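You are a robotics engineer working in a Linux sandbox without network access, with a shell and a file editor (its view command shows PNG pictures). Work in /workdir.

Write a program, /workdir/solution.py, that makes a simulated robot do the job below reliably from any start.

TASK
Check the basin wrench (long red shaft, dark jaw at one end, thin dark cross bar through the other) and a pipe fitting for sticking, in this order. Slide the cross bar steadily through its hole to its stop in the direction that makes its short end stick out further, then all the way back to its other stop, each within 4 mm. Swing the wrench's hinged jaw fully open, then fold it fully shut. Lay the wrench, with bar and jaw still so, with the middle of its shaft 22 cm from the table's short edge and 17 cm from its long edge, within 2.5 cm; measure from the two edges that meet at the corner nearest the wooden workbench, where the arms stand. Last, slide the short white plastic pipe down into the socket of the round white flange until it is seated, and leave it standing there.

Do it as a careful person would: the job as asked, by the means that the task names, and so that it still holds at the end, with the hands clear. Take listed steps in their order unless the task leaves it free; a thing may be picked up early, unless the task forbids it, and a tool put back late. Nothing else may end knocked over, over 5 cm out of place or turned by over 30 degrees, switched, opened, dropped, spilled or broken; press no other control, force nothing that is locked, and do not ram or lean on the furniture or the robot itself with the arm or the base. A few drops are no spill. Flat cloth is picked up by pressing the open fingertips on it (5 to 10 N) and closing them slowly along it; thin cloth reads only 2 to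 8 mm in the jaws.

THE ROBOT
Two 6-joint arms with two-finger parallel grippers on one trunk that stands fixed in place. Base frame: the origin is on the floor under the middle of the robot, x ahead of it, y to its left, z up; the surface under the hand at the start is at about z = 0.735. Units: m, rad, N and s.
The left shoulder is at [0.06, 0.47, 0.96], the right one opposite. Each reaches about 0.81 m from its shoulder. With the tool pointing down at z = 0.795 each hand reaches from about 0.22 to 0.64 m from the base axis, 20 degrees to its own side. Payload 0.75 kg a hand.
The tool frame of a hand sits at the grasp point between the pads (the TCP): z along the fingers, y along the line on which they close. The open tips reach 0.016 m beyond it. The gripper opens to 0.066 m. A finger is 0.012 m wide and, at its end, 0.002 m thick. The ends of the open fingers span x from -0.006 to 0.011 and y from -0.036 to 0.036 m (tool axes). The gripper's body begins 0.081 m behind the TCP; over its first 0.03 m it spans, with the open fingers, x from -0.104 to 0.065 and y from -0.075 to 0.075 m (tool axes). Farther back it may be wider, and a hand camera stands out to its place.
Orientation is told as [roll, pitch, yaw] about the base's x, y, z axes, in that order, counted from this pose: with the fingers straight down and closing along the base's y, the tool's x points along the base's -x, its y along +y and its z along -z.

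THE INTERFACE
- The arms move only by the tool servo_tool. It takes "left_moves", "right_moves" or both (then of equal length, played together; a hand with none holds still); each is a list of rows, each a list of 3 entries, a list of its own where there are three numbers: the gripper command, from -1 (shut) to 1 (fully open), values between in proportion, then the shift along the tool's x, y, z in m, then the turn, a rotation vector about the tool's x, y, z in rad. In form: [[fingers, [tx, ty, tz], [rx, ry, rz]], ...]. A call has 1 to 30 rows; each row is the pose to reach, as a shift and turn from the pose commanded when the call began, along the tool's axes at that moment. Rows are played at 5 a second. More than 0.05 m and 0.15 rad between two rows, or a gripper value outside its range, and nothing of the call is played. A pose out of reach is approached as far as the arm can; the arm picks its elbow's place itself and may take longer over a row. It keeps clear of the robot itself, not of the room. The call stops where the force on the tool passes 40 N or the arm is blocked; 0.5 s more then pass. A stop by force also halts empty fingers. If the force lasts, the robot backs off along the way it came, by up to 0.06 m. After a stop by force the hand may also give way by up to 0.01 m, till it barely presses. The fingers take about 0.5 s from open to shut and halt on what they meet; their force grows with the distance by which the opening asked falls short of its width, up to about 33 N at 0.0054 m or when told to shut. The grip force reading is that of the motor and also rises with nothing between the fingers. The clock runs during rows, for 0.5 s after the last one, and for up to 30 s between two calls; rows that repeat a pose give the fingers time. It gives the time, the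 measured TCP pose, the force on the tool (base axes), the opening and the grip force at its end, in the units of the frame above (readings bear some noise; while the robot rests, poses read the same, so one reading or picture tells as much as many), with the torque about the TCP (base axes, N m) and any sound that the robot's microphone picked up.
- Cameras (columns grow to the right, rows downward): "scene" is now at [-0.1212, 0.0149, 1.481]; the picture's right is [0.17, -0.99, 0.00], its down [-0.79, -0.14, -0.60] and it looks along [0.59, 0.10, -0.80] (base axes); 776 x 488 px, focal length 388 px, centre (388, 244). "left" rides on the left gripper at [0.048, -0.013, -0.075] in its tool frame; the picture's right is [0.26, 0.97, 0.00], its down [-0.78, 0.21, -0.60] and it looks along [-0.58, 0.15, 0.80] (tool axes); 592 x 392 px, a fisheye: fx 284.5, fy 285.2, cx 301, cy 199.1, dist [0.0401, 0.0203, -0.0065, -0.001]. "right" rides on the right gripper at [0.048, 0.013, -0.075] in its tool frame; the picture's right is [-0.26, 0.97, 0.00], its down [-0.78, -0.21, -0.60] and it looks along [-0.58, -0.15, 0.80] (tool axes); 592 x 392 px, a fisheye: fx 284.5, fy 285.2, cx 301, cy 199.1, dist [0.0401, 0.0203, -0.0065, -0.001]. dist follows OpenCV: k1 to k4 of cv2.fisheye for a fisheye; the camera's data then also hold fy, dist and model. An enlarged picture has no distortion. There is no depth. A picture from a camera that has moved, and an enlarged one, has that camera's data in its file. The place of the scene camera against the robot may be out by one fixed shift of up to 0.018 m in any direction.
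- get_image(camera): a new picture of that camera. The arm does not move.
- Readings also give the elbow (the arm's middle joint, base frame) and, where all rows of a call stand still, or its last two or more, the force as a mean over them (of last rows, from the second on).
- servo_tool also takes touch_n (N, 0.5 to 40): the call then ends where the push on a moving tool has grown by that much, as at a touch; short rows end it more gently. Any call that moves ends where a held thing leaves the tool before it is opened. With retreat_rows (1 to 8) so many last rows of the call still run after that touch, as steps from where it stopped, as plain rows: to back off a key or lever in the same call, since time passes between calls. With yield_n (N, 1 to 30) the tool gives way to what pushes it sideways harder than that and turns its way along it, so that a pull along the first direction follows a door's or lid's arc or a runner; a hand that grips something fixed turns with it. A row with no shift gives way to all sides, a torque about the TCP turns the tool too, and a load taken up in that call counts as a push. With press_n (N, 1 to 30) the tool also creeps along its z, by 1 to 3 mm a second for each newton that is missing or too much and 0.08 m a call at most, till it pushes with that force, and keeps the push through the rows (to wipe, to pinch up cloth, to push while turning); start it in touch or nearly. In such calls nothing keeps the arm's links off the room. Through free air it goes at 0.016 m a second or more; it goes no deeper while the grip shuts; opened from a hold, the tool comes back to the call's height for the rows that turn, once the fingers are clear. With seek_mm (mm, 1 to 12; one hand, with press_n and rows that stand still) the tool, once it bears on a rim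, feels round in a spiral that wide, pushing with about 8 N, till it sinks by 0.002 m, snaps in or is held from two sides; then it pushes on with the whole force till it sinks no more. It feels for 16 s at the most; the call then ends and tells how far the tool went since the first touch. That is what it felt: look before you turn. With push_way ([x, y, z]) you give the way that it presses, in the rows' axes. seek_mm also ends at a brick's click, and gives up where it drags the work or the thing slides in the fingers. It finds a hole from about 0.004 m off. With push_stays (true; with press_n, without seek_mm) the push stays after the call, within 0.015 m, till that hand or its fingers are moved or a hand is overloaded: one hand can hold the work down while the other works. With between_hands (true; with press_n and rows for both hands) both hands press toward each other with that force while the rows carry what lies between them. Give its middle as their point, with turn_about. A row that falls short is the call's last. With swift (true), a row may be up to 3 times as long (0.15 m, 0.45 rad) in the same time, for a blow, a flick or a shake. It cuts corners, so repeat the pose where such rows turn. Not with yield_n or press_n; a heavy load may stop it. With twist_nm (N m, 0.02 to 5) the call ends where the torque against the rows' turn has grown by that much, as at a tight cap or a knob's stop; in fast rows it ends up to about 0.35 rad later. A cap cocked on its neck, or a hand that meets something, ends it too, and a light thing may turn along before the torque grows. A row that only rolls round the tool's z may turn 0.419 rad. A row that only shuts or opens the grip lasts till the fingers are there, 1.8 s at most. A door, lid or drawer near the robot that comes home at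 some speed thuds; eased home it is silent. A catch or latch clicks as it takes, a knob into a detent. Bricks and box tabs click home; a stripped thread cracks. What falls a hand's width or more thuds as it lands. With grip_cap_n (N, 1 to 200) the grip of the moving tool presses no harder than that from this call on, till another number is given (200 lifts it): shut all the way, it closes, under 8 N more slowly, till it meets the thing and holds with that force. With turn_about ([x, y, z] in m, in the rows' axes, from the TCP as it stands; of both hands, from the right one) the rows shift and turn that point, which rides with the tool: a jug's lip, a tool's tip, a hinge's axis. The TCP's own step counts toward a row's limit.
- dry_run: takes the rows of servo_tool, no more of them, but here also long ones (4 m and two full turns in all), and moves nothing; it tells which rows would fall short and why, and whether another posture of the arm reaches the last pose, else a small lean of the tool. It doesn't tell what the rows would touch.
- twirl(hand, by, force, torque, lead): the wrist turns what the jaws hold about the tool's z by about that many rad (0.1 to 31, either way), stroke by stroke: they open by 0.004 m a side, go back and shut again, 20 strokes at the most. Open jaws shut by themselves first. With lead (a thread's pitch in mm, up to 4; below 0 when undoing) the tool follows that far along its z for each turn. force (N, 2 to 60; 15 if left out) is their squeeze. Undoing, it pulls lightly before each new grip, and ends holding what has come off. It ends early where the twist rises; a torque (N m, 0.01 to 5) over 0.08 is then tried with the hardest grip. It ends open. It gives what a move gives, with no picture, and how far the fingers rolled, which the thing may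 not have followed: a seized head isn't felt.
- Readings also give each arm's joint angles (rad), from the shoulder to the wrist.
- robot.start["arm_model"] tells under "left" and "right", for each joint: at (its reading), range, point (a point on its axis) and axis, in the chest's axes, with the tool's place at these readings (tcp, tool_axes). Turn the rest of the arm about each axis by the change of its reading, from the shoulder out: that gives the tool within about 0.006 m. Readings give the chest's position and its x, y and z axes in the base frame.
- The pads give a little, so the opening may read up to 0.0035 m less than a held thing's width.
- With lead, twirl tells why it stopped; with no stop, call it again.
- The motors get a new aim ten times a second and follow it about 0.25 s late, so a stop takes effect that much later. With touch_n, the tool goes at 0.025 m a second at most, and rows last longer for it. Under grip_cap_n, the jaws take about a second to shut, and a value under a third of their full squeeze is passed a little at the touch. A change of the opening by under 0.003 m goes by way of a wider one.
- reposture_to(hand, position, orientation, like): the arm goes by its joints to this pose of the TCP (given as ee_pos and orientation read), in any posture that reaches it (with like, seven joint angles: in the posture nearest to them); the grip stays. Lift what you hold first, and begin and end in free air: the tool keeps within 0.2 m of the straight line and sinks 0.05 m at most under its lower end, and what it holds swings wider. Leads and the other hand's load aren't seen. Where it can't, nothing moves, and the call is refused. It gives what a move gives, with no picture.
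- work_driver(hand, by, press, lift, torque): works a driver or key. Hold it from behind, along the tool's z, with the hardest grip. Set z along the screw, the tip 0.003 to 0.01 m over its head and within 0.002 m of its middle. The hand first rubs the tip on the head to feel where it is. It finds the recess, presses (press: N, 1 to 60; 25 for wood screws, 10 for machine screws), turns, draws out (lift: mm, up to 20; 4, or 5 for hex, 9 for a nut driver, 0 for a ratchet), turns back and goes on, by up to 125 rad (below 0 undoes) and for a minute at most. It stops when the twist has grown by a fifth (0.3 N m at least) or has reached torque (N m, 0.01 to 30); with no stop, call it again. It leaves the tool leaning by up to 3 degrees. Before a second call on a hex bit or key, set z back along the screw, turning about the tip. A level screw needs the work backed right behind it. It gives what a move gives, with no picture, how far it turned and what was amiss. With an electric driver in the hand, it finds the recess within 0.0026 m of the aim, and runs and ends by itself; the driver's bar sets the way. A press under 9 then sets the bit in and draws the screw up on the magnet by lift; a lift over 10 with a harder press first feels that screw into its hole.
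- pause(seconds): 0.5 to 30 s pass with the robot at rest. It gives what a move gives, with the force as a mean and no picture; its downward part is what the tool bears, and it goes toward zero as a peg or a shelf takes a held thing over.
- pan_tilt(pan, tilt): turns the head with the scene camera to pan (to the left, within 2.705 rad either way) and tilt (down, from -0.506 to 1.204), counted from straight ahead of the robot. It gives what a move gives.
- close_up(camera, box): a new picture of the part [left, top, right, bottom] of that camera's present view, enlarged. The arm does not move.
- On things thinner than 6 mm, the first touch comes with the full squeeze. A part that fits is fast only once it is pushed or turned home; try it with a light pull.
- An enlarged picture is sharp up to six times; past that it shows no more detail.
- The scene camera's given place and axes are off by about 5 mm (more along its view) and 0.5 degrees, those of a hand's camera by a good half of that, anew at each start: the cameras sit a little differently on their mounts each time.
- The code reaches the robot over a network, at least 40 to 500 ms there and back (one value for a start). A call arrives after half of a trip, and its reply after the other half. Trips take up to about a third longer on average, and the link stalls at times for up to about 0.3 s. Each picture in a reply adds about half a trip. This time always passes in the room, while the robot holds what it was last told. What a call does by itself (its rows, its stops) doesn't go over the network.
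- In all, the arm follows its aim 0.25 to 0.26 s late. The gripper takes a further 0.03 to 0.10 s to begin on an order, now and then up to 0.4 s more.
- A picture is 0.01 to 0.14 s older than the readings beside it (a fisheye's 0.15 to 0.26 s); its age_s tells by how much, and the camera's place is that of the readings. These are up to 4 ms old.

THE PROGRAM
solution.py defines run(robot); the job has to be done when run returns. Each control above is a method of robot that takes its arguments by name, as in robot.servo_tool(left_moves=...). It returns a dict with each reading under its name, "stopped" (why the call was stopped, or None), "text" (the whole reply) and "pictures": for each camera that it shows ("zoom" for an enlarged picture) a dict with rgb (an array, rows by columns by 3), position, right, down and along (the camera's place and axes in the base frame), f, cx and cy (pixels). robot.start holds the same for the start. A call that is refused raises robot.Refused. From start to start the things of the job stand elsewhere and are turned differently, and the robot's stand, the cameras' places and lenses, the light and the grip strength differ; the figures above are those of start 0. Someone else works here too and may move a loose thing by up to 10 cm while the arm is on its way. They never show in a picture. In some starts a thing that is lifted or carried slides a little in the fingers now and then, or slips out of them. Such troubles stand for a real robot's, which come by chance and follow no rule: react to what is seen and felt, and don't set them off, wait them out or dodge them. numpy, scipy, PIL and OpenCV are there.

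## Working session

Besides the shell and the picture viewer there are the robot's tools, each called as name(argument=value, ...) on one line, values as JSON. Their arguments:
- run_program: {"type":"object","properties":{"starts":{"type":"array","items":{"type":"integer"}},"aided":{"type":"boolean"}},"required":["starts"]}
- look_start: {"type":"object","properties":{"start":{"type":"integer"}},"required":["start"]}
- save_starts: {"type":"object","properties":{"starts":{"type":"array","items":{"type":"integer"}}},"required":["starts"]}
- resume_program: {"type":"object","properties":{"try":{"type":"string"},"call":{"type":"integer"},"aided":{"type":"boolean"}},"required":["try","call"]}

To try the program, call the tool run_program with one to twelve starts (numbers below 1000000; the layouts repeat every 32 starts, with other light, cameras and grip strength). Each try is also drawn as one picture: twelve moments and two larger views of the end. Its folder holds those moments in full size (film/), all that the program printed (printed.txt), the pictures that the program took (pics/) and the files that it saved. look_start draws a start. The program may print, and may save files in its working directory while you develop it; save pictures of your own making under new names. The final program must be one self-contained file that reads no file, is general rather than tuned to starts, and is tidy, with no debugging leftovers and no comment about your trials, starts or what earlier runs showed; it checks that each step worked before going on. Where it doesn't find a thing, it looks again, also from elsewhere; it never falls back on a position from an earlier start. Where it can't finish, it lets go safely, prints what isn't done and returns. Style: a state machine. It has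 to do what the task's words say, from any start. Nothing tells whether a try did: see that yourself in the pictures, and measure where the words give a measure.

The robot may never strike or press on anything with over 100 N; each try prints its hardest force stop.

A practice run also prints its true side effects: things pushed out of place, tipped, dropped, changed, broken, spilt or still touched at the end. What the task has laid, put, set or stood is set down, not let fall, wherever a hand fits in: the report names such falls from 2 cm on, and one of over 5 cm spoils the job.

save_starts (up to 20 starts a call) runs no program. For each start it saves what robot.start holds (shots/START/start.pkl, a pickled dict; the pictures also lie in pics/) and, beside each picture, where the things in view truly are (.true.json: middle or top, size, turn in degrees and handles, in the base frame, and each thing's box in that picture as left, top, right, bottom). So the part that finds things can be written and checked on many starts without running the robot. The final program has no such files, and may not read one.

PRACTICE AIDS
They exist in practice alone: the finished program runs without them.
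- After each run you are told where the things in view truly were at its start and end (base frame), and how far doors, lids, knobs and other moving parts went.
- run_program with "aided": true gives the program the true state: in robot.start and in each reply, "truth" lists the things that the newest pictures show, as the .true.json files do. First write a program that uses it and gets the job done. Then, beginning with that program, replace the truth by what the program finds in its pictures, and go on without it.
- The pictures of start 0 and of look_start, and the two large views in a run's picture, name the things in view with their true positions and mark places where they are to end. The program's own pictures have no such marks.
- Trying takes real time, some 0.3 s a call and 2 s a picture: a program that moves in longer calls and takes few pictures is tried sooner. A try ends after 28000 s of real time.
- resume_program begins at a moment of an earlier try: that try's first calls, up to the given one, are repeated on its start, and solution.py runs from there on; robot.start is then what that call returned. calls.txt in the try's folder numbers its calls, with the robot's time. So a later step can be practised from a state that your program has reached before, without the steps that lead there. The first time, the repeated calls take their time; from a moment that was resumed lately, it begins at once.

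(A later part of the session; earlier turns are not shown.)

run_program(starts=[553,554,555,556,557,558,559,560,561,562,563,564])

```text
start 553: the program ran to its end; ended at 423 s after 211 calls; force stops 0; side effects: none; picture: runs/094_start553/film.png
truly, at the start (base frame, m): wrench cross bar middle [0.279, 0.003, 0.744], slid to 0.008 (shut 0.0, open 0.03); wrench jaw middle [0.498, 0.17, 0.746], turned to 0.2 degrees (shut 0.0, open 60.0); basin wrench middle [0.39, 0.075, 0.745], turned 46.0 degrees; white pipe stub middle [0.387, -0.086, 0.746], turned -31.0 degrees; socket flange middle [0.495, -0.028, 0.751], turned 36.0 degrees; bagged supply tube middle [0.379, 0.251, 0.745], turned 43.0 degrees; brad box middle [0.604, 0.317, 0.746], turned 108.0 degrees; large roller wheel middle [0.537, 0.104, 0.747], turned to 0.7 degrees (shut 0.0, open 360.0); solder spool middle [0.681, 0.29, 0.756], turned 5.0 degrees; torpedo level middle [0.683, 0.198, 0.747], turned 136.0 degrees; spline roller middle [0.625, 0.099, 0.747], turned -3.0 degrees; large screwdriver middle [0.639, 0.158, 0.748], turned 153.0 degrees; bagged drain plug middle [0.765, 0.209, 0.775], turned -45.0 degrees; square key middle [0.58, -0.175, 0.742], turned -56.0 degrees; rubber stopper middle [0.574, -0.202, 0.746], turned 45.0 degrees; midget wrench pouch middle [0.622, 0.021, 0.738], turned 44.0 degrees
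truly, at the end (base frame, m): wrench cross bar middle [0.274, 0.057, 0.744], slid to 0.0004 (shut 0.0, open 0.03); wrench jaw middle [0.551, 0.044, 0.746], turned to 0.0 degrees (shut 0.0, open 60.0); basin wrench middle [0.406, 0.037, 0.745], turned 8.0 degrees; white pipe stub middle [0.505, -0.021, 0.796], turned -71.0 degrees; socket flange middle [0.504, -0.021, 0.751], turned 38.0 degrees; bagged supply tube middle [0.379, 0.251, 0.745], turned 43.0 degrees
truly, parts that move: wrench cross bar slides from 0 (shut) to 30 (open) mm: 8 at the start, -0 to 30 on the way, 0.4 at the end; wrench jaw turns from 0 (shut) to 60 (open) degrees: 0.2 at the start, -0 to 60 on the way, 0 at the end; large roller wheel turns from 0 (shut) to 360 (open) degrees: 0.7 at the start, 0.7 to 0.7 on the way, 0.7 at the end; small roller wheel turns from 0 (shut) to 360 (open) degrees: 0.4 at the start, 0.4 to 0.4 on the way, 0.4 at the end
The job is done.

start 554: the program ran to its end; ended at 472 s after 231 calls; force stops 0; side effects: none; picture: runs/094_start554/film.png
truly, at the start (base frame, m): wrench cross bar middle [0.323, 0.077, 0.744], slid to 0.008 (shut 0.0, open 0.03); wrench jaw middle [0.542, 0.244, 0.746], turned to 0.2 degrees (shut 0.0, open 60.0); basin wrench middle [0.433, 0.149, 0.745], turned 46.0 degrees; white pipe stub middle [0.3, -0.055, 0.746], turned -35.0 degrees; socket flange middle [0.451, -0.003, 0.751], turned 16.0 degrees; bagged supply tube middle [0.379, 0.251, 0.745], turned 43.0 degrees; brad box middle [0.604, 0.318, 0.746], turned 108.0 degrees; large roller wheel middle [0.536, 0.103, 0.747], turned to 0.8 degrees (shut 0.0, open 360.0); solder spool middle [0.681, 0.29, 0.756], turned 5.0 degrees; rubber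 eraser block middle [0.552, -0.177, 0.747], turned 35.0 degrees; spline roller middle [0.625, 0.099, 0.747], turned -3.0 degrees; torpedo level middle [0.683, 0.199, 0.747], turned 136.0 degrees; rubber stopper middle [0.574, -0.202, 0.746], turned 45.0 degrees; midget wrench pouch middle [0.622, 0.021, 0.738], turned 44.0 degrees; large screwdriver middle [0.639, 0.158, 0.748], turned 153.0 degrees; steel coupler middle [0.604, -0.176, 0.744], turned 45.0 degrees
truly, at the end (base frame, m): wrench cross bar middle [0.307, -0.038, 0.744], slid to 0.0006 (shut 0.0, open 0.03); wrench jaw middle [0.508, 0.153, 0.746], turned to -0.0 degrees (shut 0.0, open 60.0); basin wrench middle [0.413, 0.044, 0.745], turned 54.0 degrees; folding table top [0.778, -0.141, 0.735], turned -45.0 degrees; white pipe stub middle [0.451, -0.001, 0.796], turned -70.0 degrees; socket flange middle [0.451, -0.001, 0.751], turned 16.0 degrees; bagged supply tube middle [0.379, 0.251, 0.745], turned 43.0 degrees
truly, parts that move: wrench cross bar slides from 0 (shut) to 30 (open) mm: 8 at the start, -0 to 30 on the way, 0.6 at the end; wrench jaw turns from 0 (shut) to 60 (open) degrees: 0.2 at the start, -0 to 60 on the way, -0 at the end; large roller wheel turns from 0 (shut) to 360 (open) degrees: 0.8 at the start, 0.8 to 0.8 on the way, 0.8 at the end; small roller wheel turns from 0 (shut) to 360 (open) degrees: 0.1 at the start, 0.1 to 0.1 on the way, 0.1 at the end; left tool box latch turns from 0 (shut) to 100 (open) degrees: 84 at the start, 84 to 84 on the way, 84 at the end
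The job is done.

start 555: the program ran to its end; ended at 384 s after 219 calls; force stops 0; side effects: none; picture: runs/094_start555/film.png
truly, at the start (base frame, m): wrench cross bar middle [0.235, 0.009, 0.744], slid to 0.008 (shut 0.0, open 0.03); wrench jaw middle [0.454, 0.176, 0.746], turned to 0.2 degrees (shut 0.0, open 60.0); basin wrench middle [0.346, 0.08, 0.745], turned 46.0 degrees; white pipe stub middle [0.348, -0.066, 0.746], turned -176.0 degrees; socket flange middle [0.47, 0.016, 0.751], turned 144.0 degrees; bagged supply tube middle [0.379, 0.251, 0.745], turned 43.0 degrees; brad box middle [0.604, 0.318, 0.746], turned 108.0 degrees; solder spool middle [0.681, 0.29, 0.756], turned 5.0 degrees; large roller wheel middle [0.537, 0.104, 0.747], turned to 0.7 degrees (shut 0.0, open 360.0); torpedo level middle [0.683, 0.199, 0.747], turned 136.0 degrees; rubber stopper middle [0.574, -0.202, 0.746], turned 45.0 degrees; midget wrench pouch middle [0.622, 0.021, 0.738], turned 44.0 degrees; spline roller middle [0.625, 0.1, 0.747], turned -3.0 degrees; steel coupler middle [0.604, -0.176, 0.744], turned 45.0 degrees; bagged drain plug middle [0.765, 0.21, 0.775], turned -45.0 degrees; large screwdriver middle [0.639, 0.158, 0.748], turned 153.0 degrees
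truly, at the end (base frame, m): wrench cross bar middle [0.313, -0.039, 0.744], slid to 0.0002 (shut 0.0, open 0.03); wrench jaw middle [0.509, 0.155, 0.746], turned to -0.0 degrees (shut 0.0, open 60.0); basin wrench middle [0.417, 0.044, 0.745], turned 55.0 degrees; folding table top [0.778, -0.141, 0.735], turned -45.0 degrees; white pipe stub middle [0.474, 0.013, 0.796], turned 104.0 degrees; socket flange middle [0.474, 0.013, 0.751], turned 144.0 degrees; bagged supply tube middle [0.379, 0.251, 0.745], turned 43.0 degrees
truly, parts that move: wrench cross bar slides from 0 (shut) to 30 (open) mm: 8 at the start, -0 to 30 on the way, 0.2 at the end; wrench jaw turns from 0 (shut) to 60 (open) degrees: 0.2 at the start, 0 to 60 on the way, -0 at the end; large roller wheel turns from 0 (shut) to 360 (open) degrees: 0.7 at the start, 0.7 to 0.7 on the way, 0.7 at the end; small roller wheel turns from 0 (shut) to 360 (open) degrees: 0.4 at the start, 0.4 to 0.4 on the way, 0.4 at the end; left tool box latch turns from 0 (shut) to 100 (open) degrees: 84 at the start, 84 to 84 on the way, 84 at the end
Trouble: the basin wrench is not where it was
The job is done.

start 556: the program ran to its end; ended at 700 s after 342 calls; force stops 1, the hardest at 40 N; side effects: none; picture: runs/094_start556/film.png
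truly, at the start (base frame, m): wrench cross bar middle [0.241, 0.063, 0.744], slid to 0.008 (shut 0.0, open 0.03); wrench jaw middle [0.46, 0.229, 0.746], turned to 0.2 degrees (shut 0.0, open 60.0); basin wrench middle [0.352, 0.134, 0.745], turned 46.0 degrees; white pipe stub middle [0.351, -0.069, 0.746], turned 53.0 degrees; socket flange middle [0.501, -0.068, 0.751], turned -131.0 degrees; bagged supply tube middle [0.379, 0.251, 0.745], turned 43.0 degrees; brad box middle [0.604, 0.317, 0.746], turned 108.0 degrees; large roller wheel middle [0.537, 0.104, 0.747], turned to 0.7 degrees (shut 0.0, open 360.0); solder spool middle [0.681, 0.29, 0.756], turned 5.0 degrees; spline roller middle [0.625, 0.099, 0.747], turned -3.0 degrees; torpedo level middle [0.683, 0.198, 0.747], turned 136.0 degrees; large screwdriver middle [0.639, 0.158, 0.748], turned 153.0 degrees; rubber eraser block middle [0.552, -0.177, 0.747], turned 35.0 degrees; midget wrench pouch middle [0.622, 0.021, 0.738], turned 44.0 degrees
truly, at the end (base frame, m): wrench cross bar middle [0.281, 0.041, 0.744], slid to 0.0 (shut 0.0, open 0.03); wrench jaw middle [0.557, 0.054, 0.746], turned to 0.0 degrees (shut 0.0, open 60.0); basin wrench middle [0.414, 0.033, 0.745], turned 13.0 degrees; folding table top [0.778, -0.141, 0.735], turned -45.0 degrees; white pipe stub middle [0.567, -0.09, 0.746], turned 38.0 degrees; socket flange middle [0.511, -0.057, 0.751], turned -128.0 degrees; bagged supply tube middle [0.382, 0.245, 0.745], turned 41.0 degrees
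truly, parts that move: wrench cross bar slides from 0 (shut) to 30 (open) mm: 8 at the start, -0 to 30 on the way, 0 at the end; wrench jaw turns from 0 (shut) to 60 (open) degrees: 0.2 at the start, -0 to 60 on the way, 0 at the end; large roller wheel turns from 0 (shut) to 360 (open) degrees: 0.7 at the start, 0.7 to 0.7 on the way, 0.7 at the end; small roller wheel turns from 0 (shut) to 360 (open) degrees: 0.4 at the start, 0.4 to 0.4 on the way, 0.4 at the end; left tool box latch turns from 0 (shut) to 100 (open) degrees: 84 at the start, 84 to 84 on the way, 84 at the end
Trouble: the right arm was stopped: stopped in row 7 (right hand): the held thing left the tool; the commanded pose is now the measured one
Trouble: the pipe is not seated
Trouble: the white pipe is not where it was
Trouble: the left arm was stopped: stopped in row 2 (left hand): the force on the tool passed its limit at 40 N (the readings are from after the stop); the commanded pose is now the measured one
Trouble: the fingers came down on something
Trouble: the fingers came down on something
Not done: seat the pipe in the flange

start 557: the program ran to its end; ended at 385 s after 207 calls; force stops 0; side effects: none; picture: runs/094_start557/film.png
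truly, at the start (base frame, m): wrench cross bar middle [0.231, 0.023, 0.744], slid to 0.008 (shut 0.0, open 0.03); wrench jaw middle [0.45, 0.19, 0.746], turned to 0.2 degrees (shut 0.0, open 60.0); basin wrench middle [0.342, 0.094, 0.745], turned 46.0 degrees; white pipe stub middle [0.438, -0.064, 0.746], turned -138.0 degrees; socket flange middle [0.438, 0.071, 0.751], turned 30.0 degrees; bagged supply tube middle [0.344, 0.286, 0.745], turned 43.0 degrees; large roller wheel middle [0.501, 0.14, 0.747], turned to 0.7 degrees (shut 0.0, open 360.0); brad box middle [0.569, 0.353, 0.746], turned 108.0 degrees; rubber eraser block middle [0.517, -0.142, 0.747], turned 35.0 degrees; square key middle [0.544, -0.14, 0.742], turned -56.0 degrees; rubber stopper middle [0.539, -0.167, 0.746], turned 45.0 degrees; spline roller middle [0.59, 0.135, 0.747], turned -3.0 degrees; brass slug middle [0.565, -0.121, 0.741], turned 45.0 degrees; carpenter pencil middle [0.569, -0.104, 0.741], turned 27.0 degrees; solder spool middle [0.645, 0.325, 0.756], turned 5.0 degrees; steel coupler middle [0.569, -0.141, 0.744], turned 45.0 degrees
truly, at the end (base frame, m): wrench cross bar middle [0.344, -0.057, 0.744], slid to 0.0 (shut 0.0, open 0.03); wrench jaw middle [0.382, 0.217, 0.746], turned to 0.0 degrees (shut 0.0, open 60.0); basin wrench middle [0.376, 0.073, 0.745], turned 93.0 degrees; white pipe stub middle [0.44, 0.07, 0.796], turned -123.0 degrees; socket flange middle [0.44, 0.07, 0.751], turned 30.0 degrees; bagged supply tube middle [0.344, 0.286, 0.745], turned 43.0 degrees; brad box middle [0.569, 0.353, 0.746], turned 108.0 degrees; left tool box latch middle [0.701, -0.408, 0.924], turned to 84.0 degrees (shut 0.0, open 100.0)
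truly, parts that move: wrench cross bar slides from 0 (shut) to 30 (open) mm: 8 at the start, -0 to 30 on the way, 0 at the end; wrench jaw turns from 0 (shut) to 60 (open) degrees: 0.2 at the start, -0 to 60 on the way, 0 at the end; large roller wheel turns from 0 (shut) to 360 (open) degrees: 0.7 at the start, 0.7 to 0.7 on the way, 0.7 at the end; left tool box latch turns from 0 (shut) to 100 (open) degrees: 84 at the start, 84 to 84 on the way, 84 at the end; small roller wheel turns from 0 (shut) to 360 (open) degrees: 0.4 at the start, 0.4 to 0.4 on the way, 0.4 at the end
The job is done.

start 558: the program ran to its end; ended at 423 s after 256 calls; force stops 0; side effects: none; picture: runs/094_start558/film.png
truly, at the start (base frame, m): wrench cross bar middle [0.267, 0.042, 0.744], slid to 0.008 (shut 0.0, open 0.03); wrench jaw middle [0.486, 0.209, 0.746], turned to 0.2 degrees (shut 0.0, open 60.0); basin wrench middle [0.378, 0.113, 0.745], turned 46.0 degrees; white pipe stub middle [0.325, -0.073, 0.746], turned 134.0 degrees; socket flange middle [0.449, 0.015, 0.751], turned 45.0 degrees; bagged supply tube middle [0.379, 0.251, 0.745], turned 43.0 degrees; large roller wheel middle [0.537, 0.104, 0.747], turned to 0.7 degrees (shut 0.0, open 360.0); brad box middle [0.604, 0.317, 0.746], turned 108.0 degrees; rubber stopper middle [0.574, -0.202, 0.746], turned 45.0 degrees; carpenter pencil middle [0.604, -0.139, 0.741], turned 27.0 degrees; steel coupler middle [0.604, -0.177, 0.744], turned 45.0 degrees; spline roller middle [0.625, 0.099, 0.747], turned -3.0 degrees; midget wrench pouch middle [0.622, 0.021, 0.738], turned 44.0 degrees; solder spool middle [0.681, 0.29, 0.756], turned 5.0 degrees; large socket middle [0.636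, -0.143, 0.748], turned 45.0 degrees; torpedo level middle [0.683, 0.198, 0.747], turned 136.0 degrees
truly, at the end (base frame, m): wrench cross bar middle [0.309, -0.045, 0.744], slid to 0.0002 (shut 0.0, open 0.03); wrench jaw middle [0.5, 0.155, 0.746], turned to -0.0 degrees (shut 0.0, open 60.0); basin wrench middle [0.411, 0.041, 0.745], turned 57.0 degrees; folding table top [0.778, -0.141, 0.735], turned -45.0 degrees; white pipe stub middle [0.463, 0.006, 0.796], turned 98.0 degrees; socket flange middle [0.463, 0.006, 0.751], turned 43.0 degrees; bagged supply tube middle [0.379, 0.251, 0.745], turned 43.0 degrees
truly, parts that move: wrench cross bar slides from 0 (shut) to 30 (open) mm: 8 at the start, -0 to 28.2 on the way, 0.2 at the end; wrench jaw turns from 0 (shut) to 60 (open) degrees: 0.2 at the start, -0 to 60 on the way, -0 at the end; large roller wheel turns from 0 (shut) to 360 (open) degrees: 0.7 at the start, 0.7 to 0.7 on the way, 0.7 at the end; small roller wheel turns from 0 (shut) to 360 (open) degrees: 0.4 at the start, 0.4 to 0.4 on the way, 0.4 at the end; left tool box latch turns from 0 (shut) to 100 (open) degrees: 84 at the start, 84 to 84 on the way, 84 at the end
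The job is done.

start 559: the program ran to its end; ended at 394 s after 216 calls; force stops 0; side effects: none; picture: runs/094_start559/film.png
truly, at the start (base frame, m): wrench cross bar middle [0.239, 0.049, 0.744], slid to 0.008 (shut 0.0, open 0.03); wrench jaw middle [0.458, 0.216, 0.746], turned to 0.2 degrees (shut 0.0, open 60.0); basin wrench middle [0.35, 0.121, 0.745], turned 46.0 degrees; white pipe stub middle [0.301, -0.054, 0.746], turned -72.0 degrees; socket flange middle [0.512, -0.052, 0.751], turned 42.0 degrees; bagged supply tube middle [0.379, 0.251, 0.745], turned 43.0 degrees; brad box middle [0.604, 0.317, 0.746], turned 108.0 degrees; rubber eraser block middle [0.552, -0.177, 0.747], turned 35.0 degrees; square key middle [0.58, -0.175, 0.742], turned -56.0 degrees; large roller wheel middle [0.537, 0.104, 0.747], turned to 0.7 degrees (shut 0.0, open 360.0); rubber stopper middle [0.574, -0.202, 0.746], turned 45.0 degrees; carpenter pencil middle [0.604, -0.139, 0.741], turned 27.0 degrees; brass slug middle [0.6, -0.157, 0.741], turned 45.0 degrees; steel coupler middle [0.604, -0.177, 0.744], turned 45.0 degrees; rubber washer middle [0.623, -0.156, 0.74], turned 45.0 degrees; large socket middle [0.636, -0.143, 0.748], turned 45.0 degrees
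truly, at the end (base frame, m): wrench cross bar middle [0.401, -0.091, 0.744], slid to 0.0001 (shut 0.0, open 0.03); wrench jaw middle [0.412, 0.185, 0.746], turned to -0.0 degrees (shut 0.0, open 60.0); basin wrench middle [0.421, 0.041, 0.745], turned 99.0 degrees; folding table top [0.778, -0.141, 0.735], turned -45.0 degrees; white pipe stub middle [0.513, -0.049, 0.796], turned 103.0 degrees; socket flange middle [0.513, -0.049, 0.751], turned 43.0 degrees; bagged supply tube middle [0.379, 0.251, 0.745], turned 43.0 degrees
truly, parts that move: wrench cross bar slides from 0 (shut) to 30 (open) mm: 8 at the start, -0 to 30 on the way, 0.1 at the end; wrench jaw turns from 0 (shut) to 60 (open) degrees: 0.2 at the start, -0 to 60 on the way, -0 at the end; large roller wheel turns from 0 (shut) to 360 (open) degrees: 0.7 at the start, 0.7 to 0.7 on the way, 0.7 at the end; small roller wheel turns from 0 (shut) to 360 (open) degrees: 0.4 at the start, 0.4 to 0.4 on the way, 0.4 at the end; left tool box latch turns from 0 (shut) to 100 (open) degrees: 84 at the start, 84 to 84 on the way, 84 at the end
The job is done.

start 560: the program ran to its end; ended at 379 s after 212 calls; force stops 0; side effects: none; picture: runs/094_start560/film.png
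truly, at the start (base frame, m): wrench cross bar middle [0.298, 0.009, 0.744], slid to 0.008 (shut 0.0, open 0.03); wrench jaw middle [0.517, 0.176, 0.746], turned to 0.2 degrees (shut 0.0, open 60.0); basin wrench middle [0.409, 0.081, 0.745], turned 46.0 degrees; white pipe stub middle [0.456, -0.153, 0.746], turned 33.0 degrees; socket flange middle [0.453, -0.008, 0.751], turned -24.0 degrees; bagged supply tube middle [0.379, 0.251, 0.745], turned 43.0 degrees; large roller wheel middle [0.537, 0.104, 0.747], turned to 0.7 degrees (shut 0.0, open 360.0); rubber eraser block middle [0.552, -0.177, 0.747], turned 35.0 degrees; spline roller middle [0.625, 0.099, 0.747], turned -3.0 degrees; brad box middle [0.604, 0.317, 0.746], turned 108.0 degrees; rubber stopper middle [0.574, -0.202, 0.746], turned 45.0 degrees
truly, at the end (base frame, m): wrench cross bar middle [0.309, -0.044, 0.744], slid to 0.0002 (shut 0.0, open 0.03); wrench jaw middle [0.496, 0.16, 0.746], turned to -0.0 degrees (shut 0.0, open 60.0); basin wrench middle [0.409, 0.045, 0.745], turned 58.0 degrees; folding table top [0.778, -0.141, 0.735], turned -45.0 degrees; white pipe stub middle [0.453, -0.004, 0.796], turned -76.0 degrees; socket flange middle [0.453, -0.004, 0.751], turned -24.0 degrees; bagged supply tube middle [0.379, 0.251, 0.745], turned 43.0 degrees
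truly, parts that move: wrench cross bar slides from 0 (shut) to 30 (open) mm: 8 at the start, -0 to 30 on the way, 0.2 at the end; wrench jaw turns from 0 (shut) to 60 (open) degrees: 0.2 at the start, -0 to 60 on the way, -0 at the end; large roller wheel turns from 0 (shut) to 360 (open) degrees: 0.7 at the start, 0.7 to 0.7 on the way, 0.7 at the end; small roller wheel turns from 0 (shut) to 360 (open) degrees: 0.4 at the start, 0.4 to 0.4 on the way, 0.4 at the end; left tool box latch turns from 0 (shut) to 100 (open) degrees: 84 at the start, 84 to 84 on the way, 84 at the end
Trouble: the wrench is unclear
The job is done.

start 561: the program ran to its end; ended at 552 s after 231 calls; force stops 0; side effects: none; picture: runs/094_start561/film.png
truly, at the start (base frame, m): wrench cross bar middle [0.246, -0.012, 0.744], slid to 0.008 (shut 0.0, open 0.03); wrench jaw middle [0.465, 0.155, 0.746], turned to 0.2 degrees (shut 0.0, open 60.0); basin wrench middle [0.357, 0.06, 0.745], turned 46.0 degrees; white pipe stub middle [0.39, -0.124, 0.746], turned 102.0 degrees; socket flange middle [0.447, 0.02, 0.751], turned 87.0 degrees; bagged supply tube middle [0.379, 0.251, 0.745], turned 43.0 degrees; large roller wheel middle [0.537, 0.104, 0.747], turned to 0.7 degrees (shut 0.0, open 360.0); rubber eraser block middle [0.552, -0.177, 0.747], turned 35.0 degrees; square key middle [0.58, -0.175, 0.742], turned -56.0 degrees; brad box middle [0.604, 0.317, 0.746], turned 108.0 degrees; rubber stopper middle [0.574, -0.202, 0.746], turned 45.0 degrees; carpenter pencil middle [0.604, -0.139, 0.741], turned 27.0 degrees; brass slug middle [0.6, -0.157, 0.741], turned 45.0 degrees; steel coupler middle [0.604, -0.177, 0.744], turned 45.0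 degrees; rubber washer middle [0.623, -0.156, 0.74], turned 45.0 degrees; large socket middle [0.636, -0.143, 0.748], turned 45.0 degrees
truly, at the end (base frame, m): wrench cross bar middle [0.304, -0.03, 0.744], slid to 0.0004 (shut 0.0, open 0.03); wrench jaw middle [0.506, 0.158, 0.746], turned to -0.0 degrees (shut 0.0, open 60.0); basin wrench middle [0.41, 0.05, 0.745], turned 54.0 degrees; folding table top [0.778, -0.141, 0.735], turned -45.0 degrees; white pipe stub middle [0.476, 0.024, 0.796], turned -66.0 degrees; socket flange middle [0.476, 0.025, 0.751], turned 86.0 degrees; bagged supply tube middle [0.379, 0.251, 0.745], turned 43.0 degrees
truly, parts that move: wrench cross bar slides from 0 (shut) to 30 (open) mm: 8 at the start, -0 to 30 on the way, 0.4 at the end; wrench jaw turns from 0 (shut) to 60 (open) degrees: 0.2 at the start, -0 to 60 on the way, -0 at the end; large roller wheel turns from 0 (shut) to 360 (open) degrees: 0.7 at the start, 0.7 to 0.7 on the way, 0.7 at the end; small roller wheel turns from 0 (shut) to 360 (open) degrees: 0.4 at the start, 0.4 to 0.4 on the way, 0.4 at the end; left tool box latch turns from 0 (shut) to 100 (open) degrees: 84 at the start, 84 to 84 on the way, 84 at the end
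Trouble: the basin wrench is not where it was
The job is done.

start 562: the program ran to its end; ended at 423 s after 203 calls; force stops 0; side effects: none; picture: runs/094_start562/film.png
truly, at the start (base frame, m): wrench cross bar middle [0.338, -0.007, 0.744], slid to 0.008 (shut 0.0, open 0.03); wrench jaw middle [0.557, 0.159, 0.746], turned to 0.2 degrees (shut 0.0, open 60.0); basin wrench middle [0.449, 0.064, 0.745], turned 46.0 degrees; white pipe stub middle [0.394, -0.111, 0.746], turned -172.0 degrees; socket flange middle [0.491, -0.04, 0.751], turned 133.0 degrees; bagged supply tube middle [0.379, 0.251, 0.745], turned 43.0 degrees; rubber eraser block middle [0.552, -0.177, 0.747], turned 35.0 degrees; square key middle [0.58, -0.175, 0.742], turned -56.0 degrees; rubber stopper middle [0.574, -0.202, 0.746], turned 45.0 degrees; large roller wheel middle [0.537, 0.104, 0.747], turned to 0.7 degrees (shut 0.0, open 360.0); carpenter pencil middle [0.604, -0.139, 0.741], turned 27.0 degrees; brass slug middle [0.6, -0.157, 0.741], turned 45.0 degrees; steel coupler middle [0.604, -0.177, 0.744], turned 45.0 degrees; rubber washer middle [0.623, -0.156, 0.74], turned 45.0 degrees; large socket middle [0.636, -0.143, 0.748], turned 45.0 degrees; midget wrench pouch middle [0.622, 0.021, 0.738], turned 44.0 degrees
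truly, at the end (base frame, m): wrench cross bar middle [0.314, -0.046, 0.744], slid to 0.0003 (shut 0.0, open 0.03); wrench jaw middle [0.502, 0.157, 0.746], turned to 0.0 degrees (shut 0.0, open 60.0); basin wrench middle [0.414, 0.042, 0.745], turned 58.0 degrees; folding table top [0.778, -0.141, 0.735], turned -45.0 degrees; white pipe stub middle [0.492, -0.042, 0.796], turned 101.0 degrees; socket flange middle [0.492, -0.041, 0.751], turned 134.0 degrees; bagged supply tube middle [0.379, 0.251, 0.745], turned 43.0 degrees
truly, parts that move: wrench cross bar slides from 0 (shut) to 30 (open) mm: 8 at the start, -0 to 30 on the way, 0.3 at the end; wrench jaw turns from 0 (shut) to 60 (open) degrees: 0.2 at the start, -0 to 60 on the way, 0 at the end; large roller wheel turns from 0 (shut) to 360 (open) degrees: 0.7 at the start, 0.7 to 0.7 on the way, 0.7 at the end; small roller wheel turns from 0 (shut) to 360 (open) degrees: 0.4 at the start, 0.4 to 0.4 on the way, 0.4 at the end; left tool box latch turns from 0 (shut) to 100 (open) degrees: 84 at the start, 84 to 84 on the way, 84 at the end
The job is done.

start 563: the program ran to its end; ended at 433 s after 250 calls; force stops 0; side effects: none; picture: runs/094_start563/film.png
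truly, at the start (base frame, m): wrench cross bar middle [0.304, 0.067, 0.744], slid to 0.008 (shut 0.0, open 0.03); wrench jaw middle [0.523, 0.234, 0.746], turned to 0.2 degrees (shut 0.0, open 60.0); basin wrench middle [0.415, 0.139, 0.745], turned 46.0 degrees; white pipe stub middle [0.384, -0.049, 0.746], turned -117.0 degrees; socket flange middle [0.511, 0.026, 0.751], turned -45.0 degrees; bagged supply tube middle [0.379, 0.251, 0.745], turned 43.0 degrees; brad box middle [0.604, 0.317, 0.746], turned 108.0 degrees; large roller wheel middle [0.537, 0.104, 0.747], turned to 0.7 degrees (shut 0.0, open 360.0); rubber eraser block middle [0.552, -0.177, 0.747], turned 35.0 degrees; square key middle [0.58, -0.175, 0.742], turned -56.0 degrees; rubber stopper middle [0.574, -0.202, 0.746], turned 45.0 degrees; carpenter pencil middle [0.604, -0.139, 0.741], turned 27.0 degrees; midget wrench pouch middle [0.622, 0.021, 0.738], turned 44.0 degrees; steel coupler middle [0.604, -0.177, 0.744], turned 45.0 degrees; rubber washer middle [0.623, -0.156, 0.74], turned 45.0 degrees; large socket middle [0.636, -0.143, 0.748], turned 45.0 degrees
truly, at the end (base frame, m): wrench cross bar middle [0.296, -0.023, 0.744], slid to 0.0 (shut 0.0, open 0.03); wrench jaw middle [0.512, 0.15, 0.746], turned to -0.0 degrees (shut 0.0, open 60.0); basin wrench middle [0.409, 0.049, 0.745], turned 49.0 degrees; folding table top [0.778, -0.141, 0.735], turned -45.0 degrees; white pipe stub middle [0.512, 0.026, 0.796], turned -156.0 degrees; socket flange middle [0.512, 0.026, 0.751], turned -45.0 degrees; bagged supply tube middle [0.379, 0.251, 0.745], turned 43.0 degrees
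truly, parts that move: wrench cross bar slides from 0 (shut) to 30 (open) mm: 8 at the start, -0 to 30 on the way, 0 at the end; wrench jaw turns from 0 (shut) to 60 (open) degrees: 0.2 at the start, -0 to 60 on the way, -0 at the end; large roller wheel turns from 0 (shut) to 360 (open) degrees: 0.7 at the start, 0.7 to 0.7 on the way, 0.7 at the end; small roller wheel turns from 0 (shut) to 360 (open) degrees: 0.4 at the start, 0.4 to 0.4 on the way, 0.4 at the end
Trouble: the fingers missed the basin wrench
The job is done.

start 564: the program ran to its end; ended at 415 s after 206 calls; force stops 0; side effects: none; picture: runs/094_start564/film.png
truly, at the start (base frame, m): wrench cross bar middle [0.305, 0.009, 0.744], slid to 0.008 (shut 0.0, open 0.03); wrench jaw middle [0.524, 0.176, 0.746], turned to 0.2 degrees (shut 0.0, open 60.0); basin wrench middle [0.415, 0.08, 0.745], turned 46.0 degrees; white pipe stub middle [0.396, -0.102, 0.746], turned 132.0 degrees; socket flange middle [0.476, -0.046, 0.751], turned -156.0 degrees; bagged supply tube middle [0.379, 0.251, 0.745], turned 43.0 degrees; brad box middle [0.604, 0.317, 0.746], turned 108.0 degrees; large roller wheel middle [0.537, 0.104, 0.747], turned to 0.7 degrees (shut 0.0, open 360.0); solder spool middle [0.681, 0.29, 0.756], turned 5.0 degrees; torpedo level middle [0.683, 0.198, 0.747], turned 136.0 degrees; spline roller middle [0.625, 0.099, 0.747], turned -3.0 degrees; large screwdriver middle [0.639, 0.158, 0.748], turned 153.0 degrees; bagged drain plug middle [0.765, 0.209, 0.775], turned -45.0 degrees; midget wrench pouch middle [0.622, 0.021, 0.738], turned 44.0 degrees; rubber eraser block middle [0.552, -0.177, 0.747], turned 35.0 degrees; square key middle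 [0.58, -0.175, 0.742], turned -56.0 degrees
truly, at the end (base frame, m): wrench cross bar middle [0.276, 0.051, 0.744], slid to 0.0002 (shut 0.0, open 0.03); wrench jaw middle [0.553, 0.045, 0.746], turned to 0.0 degrees (shut 0.0, open 60.0); basin wrench middle [0.409, 0.034, 0.745], turned 9.0 degrees; folding table top [0.778, -0.141, 0.735], turned -45.0 degrees; white pipe stub middle [0.483, -0.038, 0.796], turned 105.0 degrees; socket flange middle [0.483, -0.038, 0.751], turned -159.0 degrees; bagged supply tube middle [0.379, 0.251, 0.745], turned 43.0 degrees
truly, parts that move: wrench cross bar slides from 0 (shut) to 30 (open) mm: 8 at the start, -0 to 30 on the way, 0.2 at the end; wrench jaw turns from 0 (shut) to 60 (open) degrees: 0.2 at the start, 0 to 60 on the way, 0 at the end; large roller wheel turns from 0 (shut) to 360 (open) degrees: 0.7 at the start, 0.7 to 0.7 on the way, 0.7 at the end; small roller wheel turns from 0 (shut) to 360 (open) degrees: 0.4 at the start, 0.4 to 0.4 on the way, 0.4 at the end; left tool box latch turns from 0 (shut) to 100 (open) degrees: 84 at the start, 84 to 84 on the way, 84 at the end
The job is done.
```

```bash
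cd /workdir && cat runs/093_start546/printed.txt; grep -v "servo_tool$\|close_up$\|pan_tilt$" runs/093_start546/calls.txt | head; grep -h -B6 "held thing left" runs/0[5-9]*/out.txt | grep "^plan\|^==\|Trouble" | cut -c1-90; grep -l "held thing left" runs/0[5-9]*/printed.txt
```

```text
Trouble: the left arm was stopped: stopped in row 10 (left hand): the held thing left the tool; the commanded pose is now the measured one
The job is done.
Trouble: the basin wrench caught on something
== recover W 377,83,745 y49 t0 | 0.0003 | -0.0 | P 382,-68,746 y14 t0 | F 476,62,751 y-45 
Trouble: the left arm was stopped: stopped in row 1 (left hand): the held thing left the t
Trouble: the left arm was stopped: stopped in row 13 (left hand): the held thing left the 
Trouble: the basin wrench caught on something
== recover W 379,106,745 y61 t0 | 0.0014 | 0.1 | P 423,-58,746 y-161 t0 | F 449,74,751 y-4
Trouble: the left arm was stopped: stopped in row 1 (left hand): the held thing left the t
Trouble: the left arm was stopped: stopped in row 1 (left hand): the held thing left the t
Trouble: the left arm was stopped: stopped in row 8 (left hand): the held thing left the t
plan white pipe 0 0.46 left [ 48.  47.  83.  43.  39. -86.]
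Trouble: the left arm was stopped: stopped in row 1 (left hand): the held thing left the t
Trouble: the left arm was stopped: stopped in row 10 (left hand): the held thing left the 
runs/055_start222/printed.txt
runs/055_start227/printed.txt
runs/056_start234/printed.txt
runs/056_start242/printed.txt
runs/060_start330/printed.txt
runs/061_start341/printed.txt
runs/062_start362/printed.txt
runs/067_start418/printed.txt
runs/067_start420/printed.txt
runs/068_start429/printed.txt
runs/072_start442/printed.txt
runs/073_start460/printed.txt
runs/085_start476/printed.txt
runs/093_start546/printed.txt
runs/094_start556/printed.txt
```

```bash
cd /workdir; ls; ls runs | tail -15; cmp solution.py scratch/final_v16.py && echo same; ls runs/094_start556; cat runs/094_start556/printed.txt; wc -l src/*.py; df -h . | tail -1
```

```text
__pycache__
pics
runs
scratch
shots
solution.py
src
start0
tools
093_start550
093_start551
093_start552
094_start553
094_start554
094_start555
094_start556
094_start557
094_start558
094_start559
094_start560
094_start561
094_start562
094_start563
094_start564
same
calls.txt
film
film.png
pics
printed.txt
solution.py
Trouble: the right arm was stopped: stopped in row 7 (right hand): the held thing left the tool; the commanded pose is now the measured one
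Trouble: the pipe is not seated
Trouble: the white pipe is not where it was
Trouble: the left arm was stopped: stopped in row 2 (left hand): the force on the tool passed its limit at 40 N (the readings are from after the stop); the commanded pose is now the measured one
Trouble: the fingers came down on something
Trouble: the fingers came down on something
Not done: seat the pipe in the flange
   182 src/a_geo.py
   141 src/b_fit.py
   342 src/c_arm.py
   373 src/d_things.py
   203 src/e_bench.py
   264 src/f_plan.py
   567 src/g_job.py
    74 src/z_dev.py
  2146 total
/dev/vda        252G   37G   45G  46% /
```

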